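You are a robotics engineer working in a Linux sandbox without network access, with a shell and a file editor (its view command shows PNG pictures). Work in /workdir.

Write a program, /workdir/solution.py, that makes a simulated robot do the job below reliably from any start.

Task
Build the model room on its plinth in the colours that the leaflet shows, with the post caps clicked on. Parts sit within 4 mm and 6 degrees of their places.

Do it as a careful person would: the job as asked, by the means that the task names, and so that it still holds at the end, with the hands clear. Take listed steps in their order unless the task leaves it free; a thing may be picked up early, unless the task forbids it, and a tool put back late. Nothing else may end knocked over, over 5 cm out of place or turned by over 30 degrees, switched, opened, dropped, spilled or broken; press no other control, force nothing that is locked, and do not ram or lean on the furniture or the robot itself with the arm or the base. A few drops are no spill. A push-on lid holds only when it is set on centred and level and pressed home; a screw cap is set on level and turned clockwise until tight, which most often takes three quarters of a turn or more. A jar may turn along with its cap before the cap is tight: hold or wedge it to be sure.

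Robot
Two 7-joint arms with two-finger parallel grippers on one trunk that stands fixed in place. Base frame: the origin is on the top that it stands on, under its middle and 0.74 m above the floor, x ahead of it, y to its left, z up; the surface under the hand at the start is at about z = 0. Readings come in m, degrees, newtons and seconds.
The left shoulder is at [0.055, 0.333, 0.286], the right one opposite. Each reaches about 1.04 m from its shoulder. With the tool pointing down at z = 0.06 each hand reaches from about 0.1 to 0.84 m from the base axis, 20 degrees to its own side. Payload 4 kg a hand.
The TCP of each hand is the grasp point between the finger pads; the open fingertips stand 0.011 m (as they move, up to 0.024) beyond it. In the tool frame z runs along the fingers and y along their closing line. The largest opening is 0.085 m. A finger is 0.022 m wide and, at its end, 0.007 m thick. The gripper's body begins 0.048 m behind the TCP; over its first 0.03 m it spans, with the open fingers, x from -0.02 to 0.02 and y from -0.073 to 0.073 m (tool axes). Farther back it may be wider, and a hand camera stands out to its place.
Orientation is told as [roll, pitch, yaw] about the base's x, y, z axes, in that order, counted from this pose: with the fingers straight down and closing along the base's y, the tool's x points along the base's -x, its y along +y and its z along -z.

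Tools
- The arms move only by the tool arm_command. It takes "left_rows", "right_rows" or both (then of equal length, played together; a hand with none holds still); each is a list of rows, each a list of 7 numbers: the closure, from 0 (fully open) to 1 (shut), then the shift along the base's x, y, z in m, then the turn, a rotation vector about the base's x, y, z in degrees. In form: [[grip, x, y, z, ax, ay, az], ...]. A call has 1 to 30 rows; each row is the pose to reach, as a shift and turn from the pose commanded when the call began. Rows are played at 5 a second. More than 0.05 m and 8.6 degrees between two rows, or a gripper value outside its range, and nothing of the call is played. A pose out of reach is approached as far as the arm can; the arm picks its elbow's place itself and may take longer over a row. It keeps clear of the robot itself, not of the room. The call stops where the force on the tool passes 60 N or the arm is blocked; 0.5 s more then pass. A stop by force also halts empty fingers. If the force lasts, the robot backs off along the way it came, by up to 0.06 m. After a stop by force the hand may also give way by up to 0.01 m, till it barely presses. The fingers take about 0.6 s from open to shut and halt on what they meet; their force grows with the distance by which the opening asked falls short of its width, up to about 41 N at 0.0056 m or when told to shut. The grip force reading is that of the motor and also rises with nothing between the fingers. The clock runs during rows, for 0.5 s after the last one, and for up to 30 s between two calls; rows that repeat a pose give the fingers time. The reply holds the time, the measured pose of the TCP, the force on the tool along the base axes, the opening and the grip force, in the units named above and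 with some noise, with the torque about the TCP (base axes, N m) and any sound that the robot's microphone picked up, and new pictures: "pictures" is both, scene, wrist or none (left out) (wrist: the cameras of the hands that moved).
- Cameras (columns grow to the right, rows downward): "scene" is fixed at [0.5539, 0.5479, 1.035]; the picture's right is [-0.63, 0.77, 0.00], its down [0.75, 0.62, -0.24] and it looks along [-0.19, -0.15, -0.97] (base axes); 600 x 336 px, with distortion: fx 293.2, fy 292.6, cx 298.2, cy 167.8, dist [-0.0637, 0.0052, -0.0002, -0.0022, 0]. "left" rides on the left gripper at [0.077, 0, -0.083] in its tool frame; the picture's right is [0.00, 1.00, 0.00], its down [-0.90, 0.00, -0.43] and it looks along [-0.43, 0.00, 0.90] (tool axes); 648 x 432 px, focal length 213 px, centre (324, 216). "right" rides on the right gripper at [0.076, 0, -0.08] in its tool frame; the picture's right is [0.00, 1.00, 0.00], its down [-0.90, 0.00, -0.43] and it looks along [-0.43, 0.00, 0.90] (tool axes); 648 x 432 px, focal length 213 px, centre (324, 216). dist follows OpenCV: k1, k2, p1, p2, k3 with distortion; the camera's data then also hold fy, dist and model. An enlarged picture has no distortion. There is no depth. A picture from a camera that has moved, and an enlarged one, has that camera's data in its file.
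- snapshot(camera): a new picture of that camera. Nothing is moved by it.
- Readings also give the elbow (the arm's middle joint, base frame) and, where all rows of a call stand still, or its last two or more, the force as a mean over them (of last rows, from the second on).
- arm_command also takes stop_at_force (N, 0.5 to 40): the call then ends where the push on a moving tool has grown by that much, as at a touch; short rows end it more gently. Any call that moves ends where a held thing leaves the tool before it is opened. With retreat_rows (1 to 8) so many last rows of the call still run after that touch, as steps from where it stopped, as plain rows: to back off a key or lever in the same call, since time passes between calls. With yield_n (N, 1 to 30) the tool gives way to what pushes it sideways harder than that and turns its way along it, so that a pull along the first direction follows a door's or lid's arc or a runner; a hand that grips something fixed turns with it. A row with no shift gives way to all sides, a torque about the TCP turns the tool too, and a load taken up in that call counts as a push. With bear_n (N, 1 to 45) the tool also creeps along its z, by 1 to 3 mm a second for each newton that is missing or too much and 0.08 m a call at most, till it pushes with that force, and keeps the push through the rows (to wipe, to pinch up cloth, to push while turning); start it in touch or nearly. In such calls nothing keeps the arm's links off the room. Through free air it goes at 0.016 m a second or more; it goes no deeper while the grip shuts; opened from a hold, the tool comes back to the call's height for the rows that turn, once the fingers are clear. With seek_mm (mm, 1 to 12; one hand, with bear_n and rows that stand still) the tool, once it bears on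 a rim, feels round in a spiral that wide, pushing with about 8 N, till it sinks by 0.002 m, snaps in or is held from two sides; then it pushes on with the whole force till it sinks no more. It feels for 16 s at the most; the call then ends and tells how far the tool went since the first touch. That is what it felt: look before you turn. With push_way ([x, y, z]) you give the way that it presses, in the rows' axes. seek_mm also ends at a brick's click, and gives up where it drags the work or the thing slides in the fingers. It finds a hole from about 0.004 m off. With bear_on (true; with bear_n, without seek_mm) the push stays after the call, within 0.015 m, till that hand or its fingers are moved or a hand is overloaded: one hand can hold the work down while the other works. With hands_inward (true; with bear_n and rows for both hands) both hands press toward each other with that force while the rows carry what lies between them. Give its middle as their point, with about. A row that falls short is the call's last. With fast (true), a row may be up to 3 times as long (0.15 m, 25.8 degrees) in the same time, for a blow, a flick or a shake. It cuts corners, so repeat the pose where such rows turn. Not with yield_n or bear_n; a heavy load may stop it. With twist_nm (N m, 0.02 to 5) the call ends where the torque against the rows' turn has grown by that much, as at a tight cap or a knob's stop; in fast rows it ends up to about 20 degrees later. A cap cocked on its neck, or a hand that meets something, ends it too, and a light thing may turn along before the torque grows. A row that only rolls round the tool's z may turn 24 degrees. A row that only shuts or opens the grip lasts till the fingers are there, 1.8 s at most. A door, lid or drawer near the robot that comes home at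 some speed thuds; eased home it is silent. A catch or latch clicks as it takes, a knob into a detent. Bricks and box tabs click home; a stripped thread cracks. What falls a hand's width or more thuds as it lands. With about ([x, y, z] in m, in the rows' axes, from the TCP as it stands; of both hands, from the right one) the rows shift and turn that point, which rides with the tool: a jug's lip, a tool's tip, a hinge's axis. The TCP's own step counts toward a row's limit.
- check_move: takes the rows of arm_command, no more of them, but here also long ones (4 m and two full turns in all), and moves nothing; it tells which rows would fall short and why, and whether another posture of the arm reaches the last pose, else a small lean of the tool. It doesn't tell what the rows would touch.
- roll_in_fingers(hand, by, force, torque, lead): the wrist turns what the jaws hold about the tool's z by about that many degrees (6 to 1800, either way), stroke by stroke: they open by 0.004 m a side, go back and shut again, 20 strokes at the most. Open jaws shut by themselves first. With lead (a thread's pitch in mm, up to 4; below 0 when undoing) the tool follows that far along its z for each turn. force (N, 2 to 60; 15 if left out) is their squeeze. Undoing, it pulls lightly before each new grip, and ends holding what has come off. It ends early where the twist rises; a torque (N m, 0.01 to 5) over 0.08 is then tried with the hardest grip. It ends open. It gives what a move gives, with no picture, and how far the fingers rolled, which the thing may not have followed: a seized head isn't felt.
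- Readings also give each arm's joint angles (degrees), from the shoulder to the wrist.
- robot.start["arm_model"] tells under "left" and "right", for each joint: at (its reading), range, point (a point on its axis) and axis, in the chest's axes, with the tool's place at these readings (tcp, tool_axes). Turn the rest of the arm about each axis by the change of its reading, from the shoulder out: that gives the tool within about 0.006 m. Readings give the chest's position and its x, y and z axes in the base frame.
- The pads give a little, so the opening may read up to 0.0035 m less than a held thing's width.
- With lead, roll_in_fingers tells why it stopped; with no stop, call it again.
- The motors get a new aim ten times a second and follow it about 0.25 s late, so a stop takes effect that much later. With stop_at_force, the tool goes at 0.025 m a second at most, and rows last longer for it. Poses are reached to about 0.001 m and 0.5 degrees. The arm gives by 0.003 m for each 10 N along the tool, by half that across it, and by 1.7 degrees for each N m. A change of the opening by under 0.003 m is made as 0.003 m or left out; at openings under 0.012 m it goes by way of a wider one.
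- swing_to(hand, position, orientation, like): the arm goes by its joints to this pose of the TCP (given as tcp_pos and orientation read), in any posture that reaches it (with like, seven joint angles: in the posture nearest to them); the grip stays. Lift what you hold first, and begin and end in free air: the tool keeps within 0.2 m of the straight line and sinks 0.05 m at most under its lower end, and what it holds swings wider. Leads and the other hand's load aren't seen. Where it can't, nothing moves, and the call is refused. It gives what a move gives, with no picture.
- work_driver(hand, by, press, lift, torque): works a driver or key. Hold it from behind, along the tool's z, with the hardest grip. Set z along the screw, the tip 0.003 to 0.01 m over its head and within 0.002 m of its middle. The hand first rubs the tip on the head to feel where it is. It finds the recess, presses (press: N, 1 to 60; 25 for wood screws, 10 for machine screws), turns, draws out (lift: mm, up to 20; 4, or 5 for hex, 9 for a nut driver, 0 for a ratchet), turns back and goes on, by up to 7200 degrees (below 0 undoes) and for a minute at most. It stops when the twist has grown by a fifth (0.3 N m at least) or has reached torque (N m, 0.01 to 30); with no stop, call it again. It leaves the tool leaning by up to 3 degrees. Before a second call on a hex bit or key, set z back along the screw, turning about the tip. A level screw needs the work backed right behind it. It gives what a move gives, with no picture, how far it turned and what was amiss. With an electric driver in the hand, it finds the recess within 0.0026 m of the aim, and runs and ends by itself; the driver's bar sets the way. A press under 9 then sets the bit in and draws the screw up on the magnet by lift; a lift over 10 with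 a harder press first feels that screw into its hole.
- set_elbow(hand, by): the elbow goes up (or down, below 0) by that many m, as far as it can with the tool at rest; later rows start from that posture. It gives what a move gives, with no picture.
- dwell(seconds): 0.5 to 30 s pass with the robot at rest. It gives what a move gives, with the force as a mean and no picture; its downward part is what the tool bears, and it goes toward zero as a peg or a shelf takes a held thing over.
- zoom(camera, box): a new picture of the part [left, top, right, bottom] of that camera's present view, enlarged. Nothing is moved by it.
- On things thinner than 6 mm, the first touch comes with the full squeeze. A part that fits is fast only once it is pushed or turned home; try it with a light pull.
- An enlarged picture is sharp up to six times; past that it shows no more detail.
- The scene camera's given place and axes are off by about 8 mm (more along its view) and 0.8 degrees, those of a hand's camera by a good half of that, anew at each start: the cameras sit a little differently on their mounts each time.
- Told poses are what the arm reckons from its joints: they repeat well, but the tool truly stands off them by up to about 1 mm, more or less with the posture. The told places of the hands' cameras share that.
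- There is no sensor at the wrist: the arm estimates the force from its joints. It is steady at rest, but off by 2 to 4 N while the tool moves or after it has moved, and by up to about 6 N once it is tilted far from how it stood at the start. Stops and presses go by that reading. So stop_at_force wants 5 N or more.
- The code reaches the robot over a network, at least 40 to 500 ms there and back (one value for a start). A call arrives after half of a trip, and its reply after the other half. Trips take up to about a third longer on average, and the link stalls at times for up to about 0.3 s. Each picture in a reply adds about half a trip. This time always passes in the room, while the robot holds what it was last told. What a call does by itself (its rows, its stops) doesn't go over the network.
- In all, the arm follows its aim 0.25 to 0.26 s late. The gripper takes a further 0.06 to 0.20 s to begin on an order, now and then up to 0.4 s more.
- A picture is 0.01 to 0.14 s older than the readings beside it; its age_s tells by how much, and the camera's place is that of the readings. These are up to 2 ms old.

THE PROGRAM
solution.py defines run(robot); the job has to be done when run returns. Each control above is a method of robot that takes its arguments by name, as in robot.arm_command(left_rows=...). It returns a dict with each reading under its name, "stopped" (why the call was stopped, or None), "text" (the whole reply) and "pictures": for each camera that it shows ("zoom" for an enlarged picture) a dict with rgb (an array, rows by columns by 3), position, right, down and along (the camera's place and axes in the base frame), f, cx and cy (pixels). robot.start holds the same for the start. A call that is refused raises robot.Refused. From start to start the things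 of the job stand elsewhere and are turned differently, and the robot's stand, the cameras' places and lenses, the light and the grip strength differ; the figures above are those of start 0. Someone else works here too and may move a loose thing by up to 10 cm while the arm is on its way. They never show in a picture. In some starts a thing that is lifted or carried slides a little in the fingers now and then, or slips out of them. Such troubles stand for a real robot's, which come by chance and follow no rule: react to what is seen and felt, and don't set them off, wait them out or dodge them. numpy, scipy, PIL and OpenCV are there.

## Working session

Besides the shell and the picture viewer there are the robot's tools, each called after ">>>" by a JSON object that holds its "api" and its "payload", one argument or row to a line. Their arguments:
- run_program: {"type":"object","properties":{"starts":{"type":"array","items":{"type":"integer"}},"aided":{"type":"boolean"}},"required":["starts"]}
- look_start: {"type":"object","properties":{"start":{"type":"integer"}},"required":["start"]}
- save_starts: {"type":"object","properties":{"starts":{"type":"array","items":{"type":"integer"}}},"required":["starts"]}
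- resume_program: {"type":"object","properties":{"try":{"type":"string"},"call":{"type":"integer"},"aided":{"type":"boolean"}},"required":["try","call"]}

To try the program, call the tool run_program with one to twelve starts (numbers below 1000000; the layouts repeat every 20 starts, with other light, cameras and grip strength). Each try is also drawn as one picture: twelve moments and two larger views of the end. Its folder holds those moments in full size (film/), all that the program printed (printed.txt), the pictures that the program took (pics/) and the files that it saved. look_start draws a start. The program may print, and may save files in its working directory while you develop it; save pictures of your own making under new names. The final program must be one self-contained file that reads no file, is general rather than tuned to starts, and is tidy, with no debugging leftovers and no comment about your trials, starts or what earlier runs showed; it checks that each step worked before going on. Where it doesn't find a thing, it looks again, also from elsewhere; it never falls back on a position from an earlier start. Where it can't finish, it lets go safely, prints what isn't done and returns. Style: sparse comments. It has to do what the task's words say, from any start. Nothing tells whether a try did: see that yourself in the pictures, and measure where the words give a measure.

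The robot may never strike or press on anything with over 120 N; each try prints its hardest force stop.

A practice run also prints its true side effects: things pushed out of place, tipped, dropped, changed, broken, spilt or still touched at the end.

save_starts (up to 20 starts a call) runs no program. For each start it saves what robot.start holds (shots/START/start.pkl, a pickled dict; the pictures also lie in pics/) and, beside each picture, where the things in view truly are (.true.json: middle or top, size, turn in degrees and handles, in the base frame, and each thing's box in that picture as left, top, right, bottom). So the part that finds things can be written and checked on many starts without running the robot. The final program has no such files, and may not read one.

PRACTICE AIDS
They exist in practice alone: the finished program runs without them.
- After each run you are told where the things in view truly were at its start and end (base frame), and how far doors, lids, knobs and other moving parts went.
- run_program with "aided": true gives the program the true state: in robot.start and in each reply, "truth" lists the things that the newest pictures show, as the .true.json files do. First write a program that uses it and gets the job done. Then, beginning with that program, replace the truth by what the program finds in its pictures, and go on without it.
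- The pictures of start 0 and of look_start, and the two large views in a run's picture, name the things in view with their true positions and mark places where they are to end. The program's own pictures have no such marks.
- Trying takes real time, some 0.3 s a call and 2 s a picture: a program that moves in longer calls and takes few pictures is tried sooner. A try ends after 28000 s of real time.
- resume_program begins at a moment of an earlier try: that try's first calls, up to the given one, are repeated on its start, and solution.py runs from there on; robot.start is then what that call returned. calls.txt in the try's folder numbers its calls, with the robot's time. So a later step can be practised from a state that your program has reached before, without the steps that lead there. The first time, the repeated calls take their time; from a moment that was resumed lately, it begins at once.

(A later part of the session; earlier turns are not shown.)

```bash
cd /workdir && cat dev/lg.sh dev/sm.sh; cat dev/debug.py; ls runs/024_start13 | head -30; cat runs/024_start13/printed.txt | head -30
```

```text
#!/bin/bash
# lg.sh RUN from to : compact log
f=runs/$1/log.txt
awk -F'[][]' -v a=${2:-0} -v b=${3:-99999} '{if ($0 ~ /^\[[0-9]+\]/) n=$2; if (n>=a && n<=b) print}' $f | grep -v "arm_com . {} " | sed -e 's/{"left joints.*//' -e 's/stopped in row [0-9]* (left hand): the force on the tool changed/TOUCH/' | cut -c1-${4:-200}
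#!/bin/bash
# sm.sh RUNPREFIX : troubles and scores
for d in /workdir/runs/$1*; do echo "## $(basename $d) calls $(wc -l < $d/calls.txt) insp $(grep -c 'inspect ->' $d/log.txt) sweeps $(grep -c 'sweep ->' $d/log.txt) minhold $(grep -o 'measure_hold -> [a-z]*/[a-z]* q[0-9.]*' $d/log.txt | awk '{k=substr($3,1,4); q=substr($4,2); if(!(k in m)||q<m[k])m[k]=q} END{for(k in m)printf "%s%s ",k,m[k]}')"
grep -h "!!\|SCORE\|-> False\|NONE\|Error\|put_aside ->\|set_down ->\|hand_over ->\|\] *drag" $d/log.txt | cut -c1-${2:-150}; done
import time as _time, traceback as _tb, pickle as _pk
_log, _moves = open('log.txt', 'w'), open('moves.txt', 'w')
_S = dict(n=0, truth=[], job=None, depth=0)
_NAMES = {'model plinth': PLINTH, 'grooved post': POST, 'green dado panel': GREEN, 'blue dado panel': BLUE, 'dado rail': RAIL,
          'yellow window wall': YELLOW, 'pink clock wall': PINK, 'post cap': CAP, 'grey window wall': GREY}
def _say(*a):
    print(f"[{_S['n']}]" + ' ' * _S['depth'], *a, file=_log, flush=True)
def _v(p, k=1e3, d=1):
    return '(' + ','.join(f'{x * k:.{d}f}' for x in np.ravel(p)) + ')'
def _true(shape, p):
    ts = [t for t in _S['truth'] if _NAMES.get(t['name']) is shape]
    if not ts: return ''
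    off = np.array([0, 0, .005 if shape is POST else -.011 if shape is PLINTH else 0])
    t = min(ts, key=lambda t: np.linalg.norm(t['centre'] + off - p))
    return f" true{_v(t['centre'] + off, d=0)}y{t['yaw']:.0f}t{t['tilt']}"
def _fit(f):
    return (f"{f.shape.kind[:4]}/{f.shape.colour[:3]} q{f.quality:.2f} s{f.score:.2f} n{f.count} {_v(f.pose[:3, 3])}"
            f"y{heading(f.pose[:3, 0]):.1f}t{angle(f.pose[:3, 2], Z):.1f}" + _true(f.shape, f.pose[:3, 3]))
def _short(t):
    t = str(t or '')
    return 'TOUCH' if 'as much as was asked' in t else t.split('): ')[-1][:70]
_call = Link.call
def _logged_call(self, tool, **k):
    _S['n'] += 1
    r = _call(self, tool, **k)
    if r.get('truth'): _S['truth'] = r['truth']
    if 'left_tcp_pos' in r:
        side = 'right' if 'right_rows' in k or k.get('hand') == 'right' else 'left'
        extra = {a: b for a, b in k.items() if not a.endswith('rows') and a not in ('pictures', 'push_way')}
        line = (tool[:3], side[0], ' '.join(f'{a[:4]}={b}' for a, b in extra.items()), _v(r[side + '_tcp_pos']), 'F', _v(r[side + '_wrist_force'], 1), 'w', r[side + '_grip_width'],
                _short(r['stopped']), r.get('heard') or '')
        print(f"[{_S['n']}]", *line, file=_moves, flush=True)
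        if r.get('heard') or (r['stopped'] and _short(r['stopped']) != 'TOUCH'):
            _say(' >', *line)
    return r
Link.call = _logged_call
def _wrap(cls, name, before=None, after=None):
    old = getattr(cls, name)
    def new(self, *a, **k):
        if before: _say(name, before(self, *a, **k))
        _S['depth'] += 1
        try:
            r = old(self, *a, **k)
        except Trouble as e:
            if not getattr(e, 'told', 0): _say('!!', name, repr(e)); e.told = 1
            raise
        finally:
            _S['depth'] -= 1
        if after: _say(name, '->', after(self, r, *a, **k))
        return r
    setattr(cls, name, new)
_init = View.__init__
def _view_init(self, *a, **k):
    _init(self, *a, **k); self.n = _S['n']
View.__init__ = _view_init
def _draw(tag, views, fits, screens=None):
    for v in views:
        im = v.rgb[..., ::-1].copy()
        for sh, pose in fits:
            _, _, px, _, _, ends = visible_edges(sh, pose, v, screens or Boxes())
            for p, e in zip(px, ends):
                cv2.circle(im, tuple(int(x * 16) for x in p), 14, (0, 0, 255) if e else (255, 128, 0), -1, cv2.LINE_AA, 4)
        cv2.imwrite(f'o{v.n:04d}_{tag}.jpg', im)
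_circle = Bench.circle
def _kept_circle(self, *a, **k):
    _S['views'] = _circle(self, *a, **k); return _S['views']
Bench.circle = _kept_circle
def _after_inspect(self, r, place, *a):
    _draw('insp', _S['views'], [(t.shape, t.pose) for t in self.loose])
    return ''.join('\n       ' + _fit(t) for t in self.loose if np.linalg.norm((t.pose[:3, 3] - place)[:2]) < .09)
def _after_hold(self, fit, views, height=None):
    _draw('hold', views, [(fit.shape, fit.pose), (PLINTH, self.plinth)])
    return _fit(fit) + ' hold' + _v(self.held[1][:3, 3]) + _v(rotvec(self.held[1][:3, :3] @ DOWN), 1)
_look = Bench.look
_meta = []
def _logged_look(self, points=None, arm=None):
    v = _look(self, points, arm); arm = arm or self.arm
    _meta.append(dict(n=_S['n'], side=arm.side, tool=arm.pose, width=arm.width, truth=_S['truth'], error=arm.camera.error.copy(), balance=arm.camera.balance,
                      plinth=self.plinth, built=list(self.built), held=self.held and (PARTS.index(self.held[0]), self.held[1])))
    return v
Bench.look = _logged_look
def _after_find(s, pose, name, shape, target, views):
    _draw('chk', views, [(shape, s.plinth @ (target if pose is None else pose))])
    return ('NONE' if pose is None else 'off' + _v((pose - target)[:3, 3]) + f't{angle(pose[:3, 2], Z):.1f}') + ' seat' + _v((s.plinth @ target)[:3, 3]) + _true(shape, (s.plinth @ target)[:3, 3])
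def _held_true(s):
    return _true(s.held[0], (s.arm.pose @ s.held[1])[:3, 3]) if s.held else ''
_wrap(Bench, 'set_up', None, lambda s, r: f"{s.arm.side} plinth{_v(s.plinth[:3, 3])}y{heading(s.plinth[:3, 0]):.1f}{_true(PLINTH, s.plinth[:3, 3])} cam{_v(twist(s.arm.camera.error)[:3])}{_v(twist(s.arm.camera.error)[3:], 57.3, 2)}")
_wrap(Bench, 'sweep', None, lambda s, r, *a: ' '.join(f"{f.shape.kind[:4]}/{f.shape.colour[:2]}{f.quality:.2f}{_v(f.pose[:2, 3], d=0)}" for f in s.leads))
_wrap(Bench, 'inspect', None, _after_inspect)
_wrap(Bench, 'find_plinth', lambda s: '', lambda s, r: _v(s.plinth[:3, 3]) + _true(PLINTH, s.plinth[:3, 3]))
_wrap(Builder, 'pick', lambda s, t, pose, g, o, *a: f"{_fit(t) if hasattr(t, 'quality') else _v(pose[:3, 3]) + _true(t.shape, pose[:3, 3])} grip{_v(g.tool[:3, 3], d=0)} pitch{angle(g.tool[:3, 2], -Z):.0f} cost{g.cost:.1f} open{o * 1e3:.0f}", lambda s, r, *a: f'w{s.arm.width}')
_wrap(Builder, 'drag', lambda s, T, shift, f: f'{_v(T[:3, 3])} pitch{angle(T[:3, 2], -Z):.0f} by{_v(shift)}')
for _n in ('hand_over', 'take_back', 'set_down'):
    _wrap(Builder, _n, lambda s, *a: '', lambda s, *a: f'w{s.arm.width} {s.helper.width}')
_wrap(Builder, 'put_aside', lambda s, a: a.side, lambda s, r, a: _v(s.lost))
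def _score(s, r):
    ts = _S['truth']; pl = [t for t in ts if t['name'] == 'model plinth']
    if not pl: return ''
    P = frame(np.array(pl[0]['centre']) - (0, 0, .011), turn(Z, pl[0]['yaw'])); out = []
    for name, sh, T in STEPS:
        p = apply(P, T[:3, 3]) - (sh is POST) * .005 * Z
        c = [t for t in ts if _NAMES.get(t['name']) is sh]
        t = min(c, key=lambda t: np.linalg.norm(t['centre'] - p)) if c else None
        out.append(f"{np.linalg.norm(t['centre'] - p) * 1e3:.1f}/{t['tilt']}" if t else '?')
    return f"SCORE t={s.link.now['time']:.0f} " + ' '.join(out)
_wrap(Builder, 'check', lambda s: '===========', _score)
_plan = Builder.plan_grip
def _logged_plan(self, thing, afterwards):
    r = _plan(self, thing, afterwards)
    P = lambda t: (PARTS.index(t.shape), t.pose)
    _pk.dump(dict(thing=P(thing), loose=[P(t) for t in self.loose if t is not thing], trays=self.trays, stands=vars(self.stands), other=vars(self.other_hand), plinth=self.plinth,
                  built=list(self.built), tops=self.tops, shunned=self.shunned, side=self.arm.side), open(f"plan{_S['n']}.pkl", 'wb')) if not r or r[0] > 8 else 0
    return r
Builder.plan_grip = _logged_plan
_wrap(Builder, 'measure_hold', None, _after_hold)
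_wrap(Builder, 'measure_pegs', None, lambda s, r, names, *a: ' '.join(_v(s.tops[n][:2]) for n in names))
for _n in ('plant', 'slide_in', 'set_on'):
    _wrap(Builder, _n, None, lambda s, r, target, flip, *a: f'{r} tcp{_v(s.arm.pose[:3, 3])} seat{_v(s.tool_poses(target, flip)[0][:3, 3])} {a}' + _held_true(s))
_wrap(Builder, 'find_in_place', None, _after_find)
_wrap(Builder, 'press_home', None, lambda s, r, sh, target, pose: f'{r * 1e3:.1f} clicks{s.link.clicks}' + _true(sh, (s.plinth @ target)[:3, 3]))
_wrap(Builder, 'do', lambda s, name, *a: f"=========== {name} t={s.link.now['time']:.0f} cpu={_time.process_time():.0f}")
_run = run
def run(robot):
    _S['truth'] = robot.start.get('truth') or []
    try:
        _run(robot)
    except Exception:
        _say(_tb.format_exc()[-1500:]); print('failed')
    _pk.dump(_meta, open('meta.pkl', 'wb'))
calls.txt
film
film.png
log.txt
meta.pkl
moves.txt
o0035_insp.jpg
o0037_insp.jpg
o0039_insp.jpg
o0047_hold.jpg
o0048_hold.jpg
o0052_hold.jpg
o0053_hold.jpg
o0059_chk.jpg
o0061_chk.jpg
o0063_chk.jpg
o0065_insp.jpg
o0067_insp.jpg
o0069_insp.jpg
o0077_hold.jpg
o0078_hold.jpg
o0082_hold.jpg
o0083_hold.jpg
o0089_chk.jpg
o0091_chk.jpg
o0093_chk.jpg
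o0095_insp.jpg
o0097_insp.jpg
o0099_insp.jpg
o0108_hold.jpg
blue dado panel: the left hand did not get where it was sent
blue dado panel: the dado cannot be taken back
blue dado panel: the dado cannot be taken back
blue dado panel: the hand has no room to take the dado
blue dado panel: the right hand did not get where it was sent
blue dado panel: the right hand did not get where it was sent
blue dado panel: the right hand did not get where it was sent
blue dado panel: the right hand did not get where it was sent
blue dado panel: the right hand did not get where it was sent
last check: the left hand did not get where it was sent
hands: the left hand did not get where it was sent
hands: the left hand did not get where it was sent
hands: the left hand did not get where it was sent
Not done: blue dado panel, green dado panel, left dado rail, right dado rail, pink clock wall, yellow window wall, post cap 1, post cap 2, post cap 3
```

```bash
cd /workdir && dev/lg.sh 024_start13 125 240 220 | head -80; echo; awk -F'[][]' '$2>=135 && $2<=200' runs/024_start13/moves.txt | cut -c1-170
```

```text
[131]  inspect -> 
       dado/gre q1.00 s0.83 n244 (390.8,107.1,27.6)y-89.7t0.0 true(390,107,29)y90t0
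       wall/pin q1.04 s0.79 n420 (346.6,106.9,40.4)y90.3t0.0 true(346,107,42)y90t0
       dado/blu q1.03 s0.86 n275 (434.9,107.3,28.4)y-89.8t0.0 true(434,107,29)y90t0
[131]  pick dado/blu q1.03 s0.86 n275 (434.9,107.3,28.4)y-89.8t0.0 true(434,107,29)y90t0 grip(0,0,20) pitch0 cost1.2 open22
[136]  pick -> w0.0059
[137]  hand_over 
[140]    > arm l  (431.7,116.2,224.4) F (-1.8,4.7,-2.4) w 0.0059 the arm was blocked (hand on the other arm); the commanded pose is now 
[140]   !! hand_over Trouble('the left hand did not get where it was sent')
[144] do =========== blue dado panel t=325 cpu=47
[144]  hand_over 
[147]   measure_hold -> dado/blu q0.98 s0.85 n40 (380.3,153.1,279.3)y89.8t0.2 true(380,153,281)y90t0 hold(0.8,-0.3,20.9)(-0.2,0.5,0.1)
[152]  hand_over -> w0.0201 0.0059
[152]  take_back 
[153]   !! take_back Trouble('the dado cannot be taken back')
[155] do =========== blue dado panel t=349 cpu=54
[155]  take_back 
[156]   !! take_back Trouble('the dado cannot be taken back')
[159] put_aside right
[165] put_aside -> (380.0,-104.6,0.0)
[166] do =========== blue dado panel t=378 cpu=61
[172]  inspect -> 
       dado/blu q1.06 s0.90 n207 (378.9,-105.3,64.6)y-12.4t90.0 true(378,-106,65)y-145t90
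[172]  !! do Trouble('the hand has no room to take the dado')
[174] do =========== blue dado panel t=398 cpu=66
[180]  inspect -> 
       dado/blu q1.07 s0.91 n210 (378.9,-105.2,64.3)y-44.7t90.0 true(378,-106,65)y-145t90
[180]  pick dado/blu q1.07 s0.91 n210 (378.9,-105.2,64.3)y-44.7t90.0 true(378,-106,65)y-145t90 grip(-8,0,17) pitch48 cost0.7 open22
[186]  pick -> w0.0059
[187]  hand_over 
[188]   !! hand_over Trouble('the right hand did not get where it was sent')
[192] do =========== blue dado panel t=445 cpu=73
[192]  hand_over 
[193]    > arm r  (402.0,-20.8,294.2) F (-3.6,-1.9,-4.3) w 0.036 the arm was blocked (hand on the other arm); the commanded pose is now 
[193]   !! hand_over Trouble('the right hand did not get where it was sent')
[197] put_aside left
[203] put_aside -> (380.0,-104.6,0.0)
[203] do =========== blue dado panel t=474 cpu=73
[209]  inspect -> 
       dado/blu q1.10 s0.94 n306 (401.3,-133.8,20.7)y-53.6t0.0 true(400,-134,21)y126t0
[209]  pick dado/blu q1.10 s0.94 n306 (401.3,-133.8,20.7)y-53.6t0.0 true(400,-134,21)y126t0 grip(0,0,20) pitch0 cost1.2 open22
[214]  pick -> w0.0059
[215]  hand_over 
[216]   !! hand_over Trouble('the right hand did not get where it was sent')
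[217] do =========== blue dado panel t=508 cpu=78
[217]  hand_over 
[218]   !! hand_over Trouble('the right hand did not get where it was sent')
[219] do =========== blue dado panel t=510 cpu=78
[219]  hand_over 
[220]   !! hand_over Trouble('the right hand did not get where it was sent')
[220] check ===========
[221]  !! check Trouble('the left hand did not get where it was sent')
[222] check ===========
[228] check -> SCORE t=526 0.7/0 0.7/0 0.7/0 160.1/0 245.0/0 243.2/0 192.6/0 173.9/0 246.0/0 304.5/0 189.3/0 325.9/0
[229] put_aside left
[231]  !! put_aside Trouble('the left hand did not get where it was sent')
[233] put_aside left
[234]  !! put_aside Trouble('the left hand did not get where it was sent')
[236] put_aside left
[237]  !! put_aside Trouble('the left hand did not get where it was sent')

[135] arm l stop=7 (434.6,107.7,49.1) F (-1.9,0.0,2.6) w 0.0221  
[136] arm l  (434.6,107.7,49.1) F (-1.9,0.0,2.8) w 0.0059  
[137] arm l  (434.9,107.4,76.9) F (-0.8,0.8,-0.5) w 0.0059  
[138] arm r  (373.9,-70.1,329.7) F (-2.5,-4.5,-1.9) w 0.0356  
[139] arm r  (380.1,19.5,279.5) F (-2.3,-1.2,-3.7) w 0.0356  
[140] arm l  (431.7,116.2,224.4) F (-1.8,4.7,-2.4) w 0.0059 the arm was blocked (hand on the other arm); the commanded pose is now 
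[141] arm r  (368.7,9.7,373.8) F (-7.2,-1.9,9.0) w 0.0551  
[142] arm r  (374.6,-77.0,341.5) F (0.2,-1.1,-3.2) w 0.0561  
[143] arm r  (360.6,-330.7,330.2) F (-2.5,0.9,-0.1) w 0.0561  
[144] arm l  (431.2,114.5,241.7) F (-0.8,-1.0,0.1) w 0.0059  
[145] arm r  (379.9,21.0,280.0) F (-1.3,-1.5,-3.0) w 0.036  
[146] arm l  (379.9,153.8,300.2) F (-1.5,0.0,-1.8) w 0.0059  
[148] arm r  (380.7,60.2,278.8) F (-2.7,-1.9,-1.0) w 0.036  
[149] arm r stop=7 (380.0,99.7,279.7) F (-5.0,-3.2,-4.4) w 0.036  
[150] arm r  (380.0,99.2,279.5) F (-5.0,-2.0,-4.1) w 0.0059  
[151] arm l  (379.8,153.6,300.1) F (-1.5,0.8,-1.4) w 0.0201  
[152] arm l  (379.8,153.7,380.9) F (0.6,-0.1,-1.2) w 0.0201  
[153] arm r  (379.9,99.5,280.7) F (-4.4,-1.6,-4.8) w 0.0059  
[154] arm l  (379.7,153.6,380.1) F (0.5,-0.1,-0.7) w 0.0287  
[155] arm l  (379.7,153.6,380.1) F (0.4,-0.1,-0.7) w 0.0287  
[156] arm r  (380.1,99.3,280.5) F (-4.1,-1.3,-4.6) w 0.0059  
[157] arm l  (379.7,153.6,380.1) F (0.5,-0.1,-0.7) w 0.038  
[158] arm l  (379.7,153.6,380.1) F (0.5,0.0,-0.7) w 0.038  
[159] arm l  (359.7,330.3,329.4) F (-2.2,1.0,1.2) w 0.038  
[160] arm r  (380.8,-104.6,319.7) F (0.8,-0.2,0.7) w 0.0059  
[161] arm r  (380.2,-104.5,170.1) F (-0.8,-1.6,0.4) w 0.0059  
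[162] arm r stop=7 (379.5,-104.5,118.8) F (-0.9,-0.5,1.8) w 0.0059 TOUCH 
[163] arm r  (379.5,-104.5,118.8) F (-1.8,-0.9,6.0) w 0.0059  
[164] arm r  (379.5,-104.5,118.7) F (-0.5,-0.4,1.1) w 0.0851  
[165] arm r  (380.0,-105.0,229.4) F (2.8,-0.6,-1.8) w 0.0851  
[166] arm r  (359.5,-330.1,329.5) F (-0.5,0.0,-1.5) w 0.0851  
[167] arm l  (380.0,-104.6,205.1) F (-1.4,0.1,-0.1) w 0.038  
[169] arm l  (379.8,-104.6,205.4) F (-0.9,0.4,0.3) w 0.038  
[171] arm l  (379.9,-105.1,204.8) F (-0.5,1.7,1.3) w 0.038  
[173] arm l  (379.9,-105.1,204.9) F (-0.6,1.7,1.3) w 0.0469  
[174] arm l  (380.2,-104.4,234.9) F (-1.7,0.9,-0.1) w 0.0469  
[175] arm l  (378.2,-104.9,205.0) F (-0.1,-0.2,-1.7) w 0.0469  
[177] arm l  (378.8,-104.9,204.7) F (-0.8,-0.1,0.0) w 0.0469  
[179] arm l  (379.0,-105.9,204.9) F (-0.5,-0.8,-1.3) w 0.0469  
[181] arm l  (368.3,-112.7,204.8) F (-1.0,-2.1,-3.0) w 0.0221  
[182] arm l  (365.3,-114.5,166.5) F (-1.7,-2.0,0.3) w 0.0221  
[184] arm l  (365.5,-114.0,166.3) F (-2.1,-1.9,0.3) w 0.0221  
[185] arm l stop=7 (366.4,-114.4,72.4) F (-1.1,-2.9,-0.8) w 0.0221  
[186] arm l  (366.3,-114.5,72.7) F (-1.3,-2.8,-0.5) w 0.0059  
[187] arm l  (365.9,-114.2,100.9) F (-1.7,-0.3,-2.1) w 0.0059  
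[188] arm r  (380.8,21.2,293.2) F (-2.0,3.2,23.2) w 0.0356  
[189] arm r  (380.5,21.2,292.4) F (-1.3,2.9,22.4) w 0.0554  
[190] arm r  (379.6,-70.0,290.5) F (-3.5,-1.4,-2.0) w 0.0554  
[191] arm r  (360.2,-329.6,330.0) F (2.2,-1.0,-0.7) w 0.0554  
[192] arm l  (365.5,-114.5,205.8) F (-2.5,-1.6,-1.6) w 0.0059  
[193] arm r  (402.0,-20.8,294.2) F (-3.6,-1.9,-4.3) w 0.036 the arm was blocked (hand on the other arm); the commanded pose is now 
[194] arm r  (401.9,-20.8,294.7) F (-2.5,-4.0,-2.5) w 0.0561  
[195] arm r  (403.1,-108.9,314.3) F (-0.6,-1.6,-5.0) w 0.0561  
[196] arm r  (360.2,-329.4,330.5) F (1.1,-1.1,-2.5) w 0.0561  
[197] arm l  (365.8,-98.3,237.0) F (-1.3,-2.5,-2.9) w 0.0059  
[198] arm l  (380.8,-104.7,318.9) F (-1.6,-0.5,0.0) w 0.0059  
[199] arm l  (379.1,-104.6,170.0) F (0.5,0.8,1.5) w 0.0059  
[200] arm l stop=7 (380.1,-105.2,77.3) F (-0.9,0.1,-0.1) w 0.0059 TOUCH 
```

View /workdir/runs/024_start13/film.png

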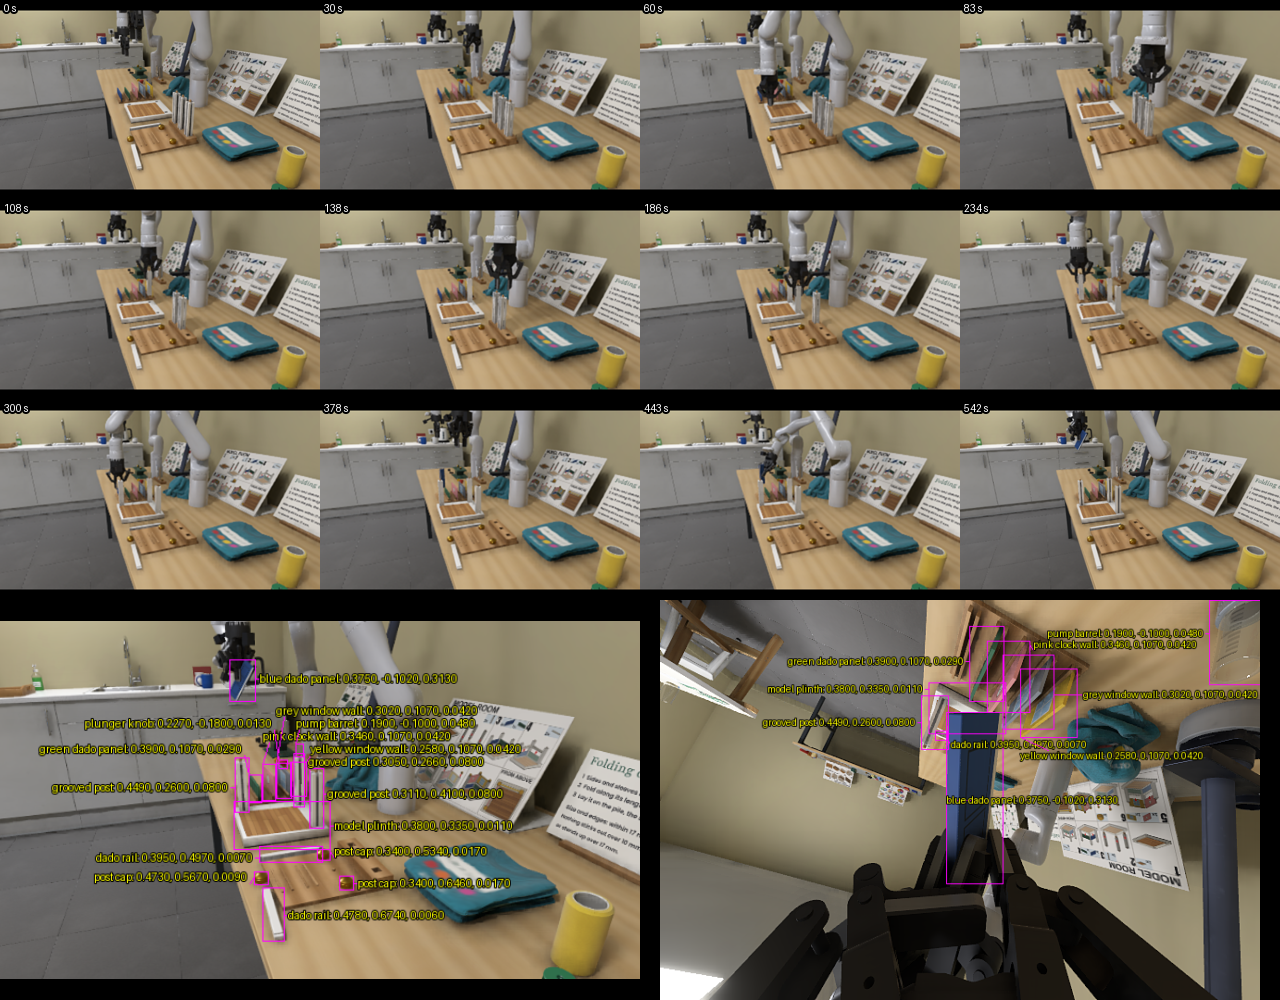

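```bash
cd /workdir && ls runs/024_start13/*.pkl; dev/lg.sh 024_start13 0 40 260 | head -12; cat dev/t15.py; cat dev/data.py
```

```text
runs/024_start13/meta.pkl
runs/024_start13/plan131.pkl
runs/024_start13/plan153.pkl
runs/024_start13/plan156.pkl
runs/024_start13/plan172.pkl
runs/024_start13/plan180.pkl
runs/024_start13/plan209.pkl
[25]  sweep -> cap/go1.17(340,534) cap/go1.16(340,646) cap/go1.12(473,567) rail/wh1.11(395,497) rail/wh1.10(479,673) dado/gr1.02(391,107) dado/bl1.01(435,107) wall/pi1.01(347,107) post/wh1.00(280,644) wall/ye0.99(259,106) post/wh0.73(283,587) post/wh0.72(284,5
[25] set_up -> left plinth(342.7,341.2,0.0)y88.0 true(342,341,0)y88t0 cam(2.3,-4.7,-0.2)(0.05,-0.21,0.12)
[25] drag (416.6,328.5,46.1) pitch0 by(41.4,-7.1,0.0)
[30] find_plinth 
[32] find_plinth -> (380.0,335.2,-0.1) true(379,335,0)y88t0
[32] do =========== post 1 t=70 cpu=21
[39]  inspect -> 
       post/whi q1.04 s0.81 n270 (280.0,643.7,89.4)y90.0t0.0 true(280,644,90)y90t0
       post/whi q0.99 s0.77 n228 (280.2,589.7,89.6)y0.6t0.0 true(280,590,90)y90t0
       cap/gol q1.13 s0.90 n117 (340.0,645.8,16.4)y0.0t0.0 true(340,646,17)y90t0
[39]  pick post/whi q1.04 s0.81 n270 (280.0,643.7,89.4)y90.0t0.0 true(280,644,90)y90t0 grip(0,0,44) pitch0 cost0.0 open38
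from data import *
for name in sys.argv[1:]:
    d = prepared([r for r in RUNS if r.endswith('start' + name)][0]); P = d['plinth']
    r=FakeRobot(); r.start=d['start']; b=Builder(r)
    if d['arm'].side=='right': b.arm,b.helper=b.helper,b.arm
    arm=b.arm; b.plinth=P; b.overview=[v for v in d['views'] if v.tag == 'wide']
    b.loose=[Thing(NAMES[t['name']],true_pose(t)@frame(R=turn(X,t['tilt'] if t['name']=='post cap' else 0))) for t in d['truth'] if t['name'] in NAMES and t['name']!='model plinth']
    near=[v for v in d['views'] if v.tag=='near']
    b.loose=[Thing(CAP,b.refine(t,near).pose) if t.shape is CAP and angle(t.pose[:3,2],Z)>5 else t for t in b.loose]
    for t in b.loose:
        if t.shape is POST: b.stands += Boxes.spans((-19, 19, -19, 19, -90, -64)).at(t.pose)
    s=choose_shift(arm,P,b.clutter(),b.loose)
    if np.linalg.norm(s)>.016: b.plinth=shifted(P,s)
    out=[]
    for nm,sh,T in STEPS:
        th=[t for t in b.loose if t.shape is sh][0]; t0=time.time()
        plan=b.plan_grip(th,lambda g:b.best_setting(sh,T,g.tool,g.width)[0]); tag=''
        if not plan:
            f=(lambda g:b.best_rest(g.tool,g.width)) if sh is CAP else (lambda g:b.best_handover(sh,g.tool,g.width))
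            plan=b.plan_grip(th,lambda g:f(g)[0]); tag='TURN'
            if plan:
                o=f(plan[2]); tag+=f'[{o[0]:.1f}'
                if sh is CAP: tag+=f' tilt{angle(o[1][:3,:3]@plan[2].tool[2,:3],Z):.0f} pitch{angle(o[1][:3,2],-Z):.0f}]'
                else:
                    h=b.helper; H=b.meeting(); b.other_hand=(finger_boxes(.012)+palm_boxes(.012)+h.rigid).at(H)
                    p2=b.plan_grip(Thing(sh,H@inv(o[2])),lambda g:b.best_setting(sh,T,g.tool,g.width)[0]); b.other_hand=Boxes()
                    tag+=f' ease{h.ease(o[1]):.0f},{h.ease(H):.0f},{h.ease(o[1]@frame(-.09*Z)):.0f} camz{H[2,0]:.0f} back{p2 and round(p2[0],1)}]'
        out.append(f"{sh.kind[:1]}{tag}"+(f"{plan[0]:.1f}p{angle((plan[1]@plan[2].tool)[:3,2],-Z):.0f}" if plan else 'NONE')+(f'({time.time()-t0:.0f}s)' if time.time()-t0>2.5 else ''))
        b.loose=[t for t in b.loose if t is not th]; b.built[nm]=(sh,T)
    print(name,np.round(s[:2]*1e3),' '.join(out),flush=True)
import sys,glob,pickle,json,time
sys.path.insert(0,'/workdir/dev')
from lib import *
import lib
RUNS=sorted(glob.glob('/workdir/runs/01[123]_start*'))
class FakeRobot:
    pass
def readpic(f):
    p=json.load(open(f[:-4]+'.json')); p['rgb']=cv2.imread(f)[...,::-1].copy(); return p
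def load(run):
    m=pickle.load(open(run+'/meta.pkl','rb'))
    st=m['start']; st['pictures']={k:readpic(f'{run}/pics/000_{k}.png') for k in ('left','right','scene')}
    r=FakeRobot(); r.start=st; link=Link(r); arms={s:Arm(link,s) for s in ('left','right')}
    fs=sorted(glob.glob(run+'/pics/*.png'))[3:]
    views=[]; truth={}
    for s,f in zip(m['shots'],fs):
        a=arms[s['side']]; p=dict(s['pic']); p['rgb']=cv2.imread(f)[...,::-1].copy()
        v=View(p,a.camera,(finger_boxes(s['width'])+palm_boxes(s['width'])).at(s['tool'])); v.tag=s['tag']; v.tool=s['tool']; views.append(v)
        for t in s['truth'] or []:
            if 'centre' in t: truth[(t['name'],tuple(np.round(np.array(t['centre'])/.01)))]=t
    tr=[]
    for t in truth.values():
        if not any(u['name']==t['name'] and np.linalg.norm(np.subtract(u['centre'],t['centre']))<.006 for u in tr): tr.append(t)
    return dict(start=st,arms=arms,arm=a,views=views,truth=tr,name=run.split('start')[-1])
NAMES={'model plinth':PLINTH,'grooved post':POST,'green dado panel':GREEN,'blue dado panel':BLUE,'dado rail':RAIL,'yellow window wall':YELLOW,'pink clock wall':PINK,'post cap':CAP,'grey window wall':GREY}
def true_pose(t):
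    c=np.array(t['centre'],float); sh=NAMES[t['name']]
    if sh is PLINTH: c[2]-=.011
    if sh is POST: c[2]+=.005
    R=turn(Z,t['yaw'])
    if sh is RAIL and t['tilt']>80: R=R@turn(X,90)
    return frame(c,R)
def draw(view,items,screens=None,scale=1,im=None):
    im=cv2.resize(view.rgb[...,::-1],None,fx=scale,fy=scale,interpolation=cv2.INTER_CUBIC) if im is None else im
    for sh,pose in items:
        _,_,px,_,_,ends=visible_edges(sh,pose,view,screens or Boxes())
        for p,e in zip(px,ends):
            cv2.circle(im,tuple(int(v) for v in ((p+.5)*scale-.5)*16),12,(0,0,255) if e else (255,128,0),-1,cv2.LINE_AA,4)
    return im
def tile(ims,cols,out='/workdir/dev/a.png'):
    ims=list(ims)
    while len(ims)%cols: ims.append(np.zeros_like(ims[0]))
    cv2.imwrite(out,np.vstack([np.hstack(ims[i:i+cols]) for i in range(0,len(ims),cols)]))
def scatter(sets,xr,yr,xs,ys,W=700,H=480):
    im=np.full((H,W,3),255,np.uint8)
    fx=lambda x:((x-xr[0])/(xr[1]-xr[0])*W); fy=lambda y:(H-(y-yr[0])/(yr[1]-yr[0])*H)
    for x in np.arange(xr[0],xr[1],xs): cv2.line(im,(int(fx(x)),0),(int(fx(x)),H),(220,220,220)); cv2.putText(im,f'{x:g}',(int(fx(x))+2,H-3),0,.4,(0,0,0))
    for y in np.arange(yr[0],yr[1],ys): cv2.line(im,(0,int(fy(y))),(W,int(fy(y))),(220,220,220)); cv2.putText(im,f'{y:.2g}',(2,int(fy(y))-2),0,.4,(0,0,0))
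    for x,y,c in sets:
        u,v=fx(x).astype(int),fy(y).astype(int); k=(u>=0)&(u<W)&(v>=0)&(v<H); im[v[k],u[k]]=c
    return im
def prepared(run):
    d=load(run); cam=d['arm'].camera
    cam.error,cam.balance,d['plinth']=pickle.load(open('/workdir/dev/cal.pkl','rb'))[d['name']]
    return d
def err(sh,pose,d):
    ts=[t for t in d['truth'] if NAMES.get(t['name']) is sh]
    if not ts: return 999,0,None
    t=min(ts,key=lambda t:np.linalg.norm(true_pose(t)[:3,3]-pose[:3,3])); T=true_pose(t)
    a=min(gap(pose@F,T)[1] for F in sh.flips) if (t['tilt']<2 or t['tilt']==90) and sh is not CAP else abs(angle(pose[:3,2],Z)-t['tilt'])
    return gap(pose,T)[0]*1e3,a,t
def run_views(run):
    """call number -> View, for a run made with the debug hooks."""
    d = f'/workdir/runs/{run}'
    meta = pickle.load(open(d + '/meta.pkl', 'rb'))
    fs = sorted((f for f in glob.glob(d + '/pics/*.png') if '/000_' not in f), key=lambda f: int(f.split('/')[-1].split('_')[0]))
    out = {}
    for m, f in zip(meta, fs):
        p = readpic(f); cam = Camera(p); cam.error, cam.balance = m['error'], m['balance']
        v = View(p, cam, (finger_boxes(m['width']) + palm_boxes(m['width'])).at(m['tool'])); v.m = m; out[m['n']] = v
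    return out
```

```bash
cd /workdir && cat dev/src/p1_geometry.py dev/src/p2_parts.py
```

```text
"""Builds the model room: posts, dado panels, dado rails, walls and post caps, in the leaflet's order."""
import collections
import copy
import functools
import itertools

import cv2
import numpy as np
from scipy import ndimage
from scipy.spatial import cKDTree
from scipy.spatial.transform import Rotation

MM = 1e-3
X, Y, Z = np.eye(3)
DOWN = np.diag([-1.0, 1.0, -1.0])


class Trouble(Exception):
    """A step did not work; the caller may look again and retry."""


class Dropped(Trouble):
    """The part is no longer between the fingers."""


class Askew(Trouble):
    """The part is held in a way that is of no use."""


# ---------------------------------------------------------------- geometry

def unit(v):
    return v / (np.linalg.norm(v, axis=-1, keepdims=True) + 1e-12)


def turn(axis, degrees):
    return Rotation.from_rotvec(np.radians(degrees) * unit(np.asarray(axis, float))).as_matrix()


def rotvec(R):
    return np.degrees(Rotation.from_matrix(R).as_rotvec())


def angle(a, b):
    return np.degrees(np.arccos(np.clip(unit(a) @ unit(b), -1, 1)))


def wrap(degrees):
    return (degrees + 180) % 360 - 180


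def heading(v):
    return np.degrees(np.arctan2(v[1], v[0]))


def bearing(degrees):
    return turn(Z, degrees) @ X


def swing(a, b):
    """The shortest rotation that takes direction a to b."""
    axis = np.cross(a, b)
    if np.linalg.norm(axis) < 1e-9:
        axis = np.cross(a, X if abs(a[0]) < 0.9 else Y)
    return turn(axis, angle(a, b))


def frame(p=(0, 0, 0), R=None):
    T = np.eye(4)
    T[:3, 3] = p
    if R is not None:
        T[:3, :3] = R
    return T


def axes(y, z):
    z = unit(z)
    y = unit(y - (y @ z) * z)
    return np.column_stack([np.cross(y, z), y, z])


def inv(T):
    return frame(-T[:3, :3].T @ T[:3, 3], T[:3, :3].T)


def apply(T, points):
    return points @ T[:3, :3].T + T[:3, 3]


def shifted(T, d):
    return frame(T[:3, 3] + d, T[:3, :3])


def turned(T, R, about):
    return frame(about + R @ (T[:3, 3] - about), R @ T[:3, :3])


def gap(A, B):
    return np.linalg.norm(A[:3, 3] - B[:3, 3]), np.linalg.norm(rotvec(A[:3, :3] @ B[:3, :3].T))


def apart(pose, place):
    return np.linalg.norm(pose[:2, 3] - place[:2])


def blend(A, B, t):
    v = rotvec(B[:3, :3] @ A[:3, :3].T)
    return frame(A[:3, 3] + t * (B[:3, 3] - A[:3, 3]), turn(v, t * np.linalg.norm(v)) @ A[:3, :3])


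def steps(A, B, length, degrees=8.2):
    n = max(1, int(np.ceil(max(np.divide(gap(A, B), (length, degrees))) - 1e-6)))
    return [blend(A, B, (i + 1) / n) for i in range(n)]


def tool_down(yaw, pitch=0.0):
    """Tool axes; a positive pitch lifts the camera."""
    return turn(Z, yaw) @ turn(Y, pitch) @ DOWN


CORNERS = np.array(list(itertools.product((-1.0, 1.0), repeat=3)))


class Boxes:
    """Oriented boxes, for clearance and for lines of sight."""

    def __init__(self, centre=(), half=(), R=None):
        self.centre = np.reshape(centre, (-1, 3)).astype(float)
        self.half = np.reshape(half, (-1, 3)).astype(float)
        self.R = np.tile(np.eye(3), (len(self.half), 1, 1)) if R is None else np.reshape(R, (-1, 3, 3))

    @staticmethod
    def spans(*rows):
        """Each row is x0, x1, y0, y1, z0, z1 in mm."""
        a = np.array(rows, float).reshape(-1, 3, 2) * MM
        return Boxes(a.mean(2), np.abs(a[:, :, 1] - a[:, :, 0]) / 2)

    @staticmethod
    def bar(a, b, wide, thick):
        a, b = np.array(a, float) * MM, np.array(b, float) * MM
        return Boxes((a + b) / 2, (wide * MM / 2, thick * MM / 2, np.linalg.norm(b - a) / 2), swing(Z, b - a))

    def __add__(self, other):
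        return Boxes(np.vstack([self.centre, other.centre]), np.vstack([self.half, other.half]),
                     np.vstack([self.R, other.R]))

    def at(self, T):
        return Boxes(apply(T, self.centre), self.half, T[:3, :3] @ self.R)

    def grown(self, by):
        return Boxes(self.centre, self.half + by, self.R)

    def near(self, point, radius):
        keep = self.distances(point[None])[:, 0] < radius
        return Boxes(self.centre[keep], self.half[keep], self.R[keep])

    def corners(self):
        return (CORNERS * self.half[:, None]) @ self.R.transpose(0, 2, 1) + self.centre[:, None]

    def local(self, points):
        return points[None] @ self.R - self.centre[:, None] @ self.R

    def distances(self, points):
        q = np.abs(self.local(points)) - self.half[:, None]
        out = np.maximum(q, 0)
        deepest = np.maximum(np.maximum(q[..., 0], q[..., 1]), q[..., 2])
        return np.sqrt(np.einsum('ijk,ijk->ij', out, out)) + np.minimum(deepest, 0)

    def distance(self, points):
        return self.distances(points).min(0, initial=1.0)

    def hides(self, eye, points, reach=1.0):
        """Whether the ray from the eye meets a box before it is reach times as far as the point."""
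        start = self.local(eye[None])
        way = (points - eye)[None] @ self.R + 1e-12
        a, b = (-self.half[:, None] - start) / way, (self.half[:, None] - start) / way
        low, high = np.minimum(a, b), np.maximum(a, b)
        enter = np.maximum(np.maximum(low[..., 0], low[..., 1]), low[..., 2])
        leave = np.minimum(np.minimum(high[..., 0], high[..., 1]), high[..., 2])
        return ((enter < leave) & (enter < reach) & (leave > 0)).any(0)

    def skin(self, step):
        out = [np.zeros((0, 3))]
        for centre, half, R in zip(self.centre, self.half, self.R):
            ticks = [np.linspace(-1, 1, int(np.ceil(2 * h / step)) + 1) for h in half]
            grid = np.stack(np.meshgrid(*ticks), -1).reshape(-1, 3)
            out.append((grid[np.abs(grid).max(1) > 0.999] * half) @ R.T + centre)
        return np.vstack(out)


# ---------------------------------------------------------------- the kit and the hand (sizes in mm)

OUTLINE, CREASE, MARK, SMOOTH, DETAIL = range(5)


def edge(a, b, face1, face2, sort, step=3.0):
    """Samples along an edge: point, tangent, the normals of its two faces and its sort."""
    a, b = np.array(a, float), np.array(b, float)
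    n = max(1, round(np.linalg.norm(b - a) / step))
    return [np.r_[(a + (b - a) * (i + 0.5) / n) * MM, unit(b - a), face1, face2, sort] for i in range(n)]


def prism(outline, z0, z1, sort=OUTLINE, step=3.0):
    """Edges of an upright prism over an anticlockwise outline."""
    rows, points = [], [np.r_[p, 0.0] for p in outline]
    for a, b, c in zip(points, points[1:] + points[:1], points[2:] + points[:2]):
        side, following = unit(np.cross(b - a, Z)), unit(np.cross(c - b, Z))
        fine = step if np.linalg.norm(b - a) > 30 else 1.5
        rows += edge(a + z1 * Z, b + z1 * Z, side, Z, sort, fine) + edge(a + z0 * Z, b + z0 * Z, side, -Z, sort, fine)
        if np.cross(side, following)[2] > 0:
            rows += edge(b + z0 * Z, b + z1 * Z, side, following, sort, step if z1 - z0 > 30 else 2.0)
    return rows


def lathe(profile, sort=OUTLINE, n=48, sharp=9):
    """Edges of a turned body; the profile lists (radius, height) from the bottom up, the first few of them sharp."""
    profile = np.array(profile, float)
    normals = [np.array([0.0, -1.0])] + [unit(np.array([b[1] - a[1], a[0] - b[0]])) for a, b in zip(profile, profile[1:])]
    normals.append(np.array([0.0, 1.0]))
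    rows = []
    for k in range(n):
        before, here, middle, after = (turn(Z, 360 * (k + d) / n) for d in (-0.5, 0, 0.5, 1))
        for i, (r, z) in enumerate(profile):
            below, above = (np.array([m[0], 0, m[1]]) for m in normals[i:i + 2])
            p = np.array([r, 0, z])
            rows += edge(here @ p, after @ p, middle @ below, middle @ above, sort if i < sharp else SMOOTH, 99)
            if i + 1 < len(profile):
                q = np.array([profile[i + 1, 0], 0, profile[i + 1, 1]])
                rows += edge(here @ p, here @ q, before @ above, middle @ above, SMOOTH if sort == OUTLINE else -1, 2.0)
    return [r for r in rows if r[12] >= 0]


def rectangle(x0, x1, y0, y1):
    return [(x0, y0), (x1, y0), (x1, y1), (x0, y1)]


def patch(outline, z, step):
    """The border of a flat patch that is not of the part's colour."""
    rows, points = [], [np.r_[p, z] for p in outline]
    for a, b in zip(points, points[1:] + points[:1]):
        rows += edge(a, b, -unit(np.cross(b - a, Z)), Z, MARK, step)
    return rows


class Shape:
    def __init__(self, kind, colour, size, boxes, edges, flips):
        self.kind, self.colour, self.size, self.boxes = kind, colour, np.array(size) * MM, boxes
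        self.edges = np.array(edges)
        self.flips = [frame(R=R) for R in flips]
        self.skin = boxes.skin(6 * MM)


def panel_shape(kind, colour, height, picture):
    h = height / 2
    edges, face = np.array(prism(rectangle(-65, 65, -3, 3), -h, h)), np.array(patch(picture, 3, 3.0))
    if kind == 'dado':
        edges[(edges[:, 2] < face[:, 1].max()) & (np.abs(edges[:, 4]) < 0.5), 12] = DETAIL
        face = face[face[:, 7] < -0.5]
    for R in (turn(X, 90), turn(Z, 180) @ turn(X, 90)):
        edges = np.vstack([edges, np.c_[(face[:, :12].reshape(-1, 4, 3) @ R.T).reshape(-1, 12), face[:, 12]]])
    return Shape(kind, colour, (130, 6, height), Boxes.spans((-65, 65, -3, 3, -h, h)), edges, [np.eye(3), turn(Z, 180)])


def post_shape():
    side = [(11, -11), (11, -3.5), (6, -3.5), (6, 3.5), (11, 3.5)]
    section = [tuple((turn(Z, 90 * k) @ np.r_[p, 0])[:2]) for k in range(4) for p in side]
    bars = [(3.5 * i, 11 * i, 3.5 * j, 11 * j, -63, 62) for i in (-1, 1) for j in (-1, 1)]
    boxes = Boxes.spans(*bars, (-6, 6, -6, 6, -63, 62), (-2.8, 2.8, -2.8, 2.8, 62, 71), (-6.7, 6.7, -6.7, 6.7, -81, -63))
    edges = prism(section, -63, 62, step=5.0) + lathe([(4, 63), (4, 70), (3, 71)], DETAIL, 24)
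    edges += prism(rectangle(-6.7, 6.7, -6.7, 6.7), -80.7, -63, DETAIL)
    return Shape('post', 'white', (22, 22, 126), boxes, edges, [turn(Z, 90 * k) for k in range(4)])


def peg_shape():
    return Shape('peg', 'wood', (8, 8, 8), Boxes.spans((-2.8, 2.8, -2.8, 2.8, 0, 8)), lathe([(4, 0), (4, 7), (3, 8)], n=36), [])


def rail_shape():
    end = [(60, -6), (60, -3), (65, -3), (65, 3), (60, 3), (60, 6)]
    return Shape('rail', 'white', (130, 12, 14), Boxes.spans((-60, 60, -6, 6, -7, 7), (-65, 65, -3, 3, -7, 7)),
                 prism(end + [(-x, -y) for x, y in end], -7, 7), [np.eye(3), turn(Z, 180), turn(X, 180), turn(Y, 180)])


def cap_shape():
    boxes = sum((Boxes.spans((-11.5, 11.5, -3.1, 3.1, -8.5, 4)).at(frame(R=turn(Z, a))) for a in range(0, 180, 30)),
                Boxes.spans((-3, 3, -3, 3, 4, 8)))
    edges = lathe([(11.2, -8.5), (12, -7.7), (12, 3.7), (5, 7.7), (1.5, 8.5)], sharp=3)
    return Shape('cap', 'gold', (24, 24, 17), boxes, edges, [turn(Z, a) for a in range(0, 360, 15)])


def plinth_shape():
    edges = prism(BASE, 0, 22, step=5.0) + patch(FLOOR, 22, 5.0)
    for x, y in SOCKETS:
        edges += patch(rectangle(x - 7, x + 7, y - 7, y + 7), 22, 2.0)
    return Shape('plinth', 'white', (190, 190, 22), Boxes.spans((-95, 95, -95, 95, 0, 22)), edges, [np.eye(3)])


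SOCKETS = [(-72, 72), (72, 72), (-72, -72)]
BASE, FLOOR = rectangle(-95, 95, -95, 95), rectangle(-61, 87, -87, 61)
PLINTH_LINES = np.array([[(x, y, z) for x, y in loop] for loop, z in ((BASE, 0), (BASE, 22), (FLOOR, 22))]) * MM
DECK, POST_TOP, TENON = 22 * MM, 148 * MM, 18 * MM
PLINTH, POST, PEG, RAIL, CAP = plinth_shape(), post_shape(), peg_shape(), rail_shape(), cap_shape()
SKIRTING, WINDOW = rectangle(-65, 65, -21, -15), rectangle(-29, 29, -30, 23)
CLOCK = [14.3 * bearing(a)[:2] + (0, 5.7) for a in range(0, 360, 15)]
BLUE, GREEN = (panel_shape('dado', colour, 42, SKIRTING) for colour in ('blue', 'green'))
PINK = panel_shape('wall', 'pink', 68, CLOCK)
YELLOW, GREY = (panel_shape('wall', colour, 68, WINDOW) for colour in ('yellow', 'grey'))
PANELS = ('dado', 'wall')
PARTS = [POST, RAIL, CAP, BLUE, GREEN, PINK, YELLOW, GREY]


def left_wall(z):
    return frame(np.array([-72, 0, z]) * MM, turn(Z, 90))


def right_wall(z):
    return frame(np.array([0, 72, z]) * MM)


# The leaflet's steps: what goes where, in the plinth's frame.
STEPS = ([(f'post {i + 1}', POST, frame(np.array([x, y, 85]) * MM)) for i, (x, y) in enumerate(SOCKETS)]
         + [('blue dado panel', BLUE, left_wall(43)), ('green dado panel', GREEN, right_wall(43)),
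            ('left dado rail', RAIL, left_wall(71)), ('right dado rail', RAIL, right_wall(71)),
            ('pink clock wall', PINK, left_wall(112)), ('yellow window wall', YELLOW, right_wall(112))]
         + [(f'post cap {i + 1}', CAP, frame(np.array([x, y, 156.5]) * MM)) for i, (x, y) in enumerate(SOCKETS)])

WIDE_OPEN = 0.085


def fingertip(opening):
    """How far the fingertips stand beyond the TCP."""
    return 0.024 + 0.0572 * (np.sqrt(1 - (opening / 0.1144 - 0.096) ** 2) - 0.995)


def finger_boxes(opening):
    w, tip = opening / 2 / MM, fingertip(opening) / MM
    boxes = Boxes()
    for s in (-1, 1):
        boxes += Boxes.spans((-11, 11, s * w, s * (w + 7), tip - 37.5, tip),
                             (-9, 9, s * (w + 7), s * (w + 13), tip - 42, tip - 6))
    return boxes


def palm_boxes(opening):
    w, tip = opening / 2 / MM, fingertip(opening) / MM
    boxes = Boxes.spans((-20, 20, -22, 22, -68, -48), (-20, 20, -42, 42, -95, -68))
    for s in (-1, 1):
        knuckle = (0, s * (58 + w * 0.24), -68 - w * 0.5)
        boxes += Boxes.spans((-14, 14, s * w, s * (w + 28), tip - 55, tip - 40))
        boxes += Boxes.bar((0, s * (w + 6), tip - 54), (0, s * 13, -88), 38, 13)
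        boxes += Boxes.bar((0, s * (w + 24), tip - 44), knuckle, 28, 13)
    return boxes


def wrist_boxes():
    drums = Boxes.spans((-37, 37, -16, 16, -200, -92), (-43, 43, -18, 18, -355, -200))
    boxes = Boxes.spans((-59, -34, -19, 19, -127, -84), (36, 80, -46, 46, -172, -138), (34, 70, -6, 6, -126, -100))
    return sum((drums.at(frame(R=turn(Z, a))) for a in range(0, 180, 45)), boxes)


CAMERA_HOUSING = Boxes.spans((-16, 16, -14, 14, -30, 0))
```

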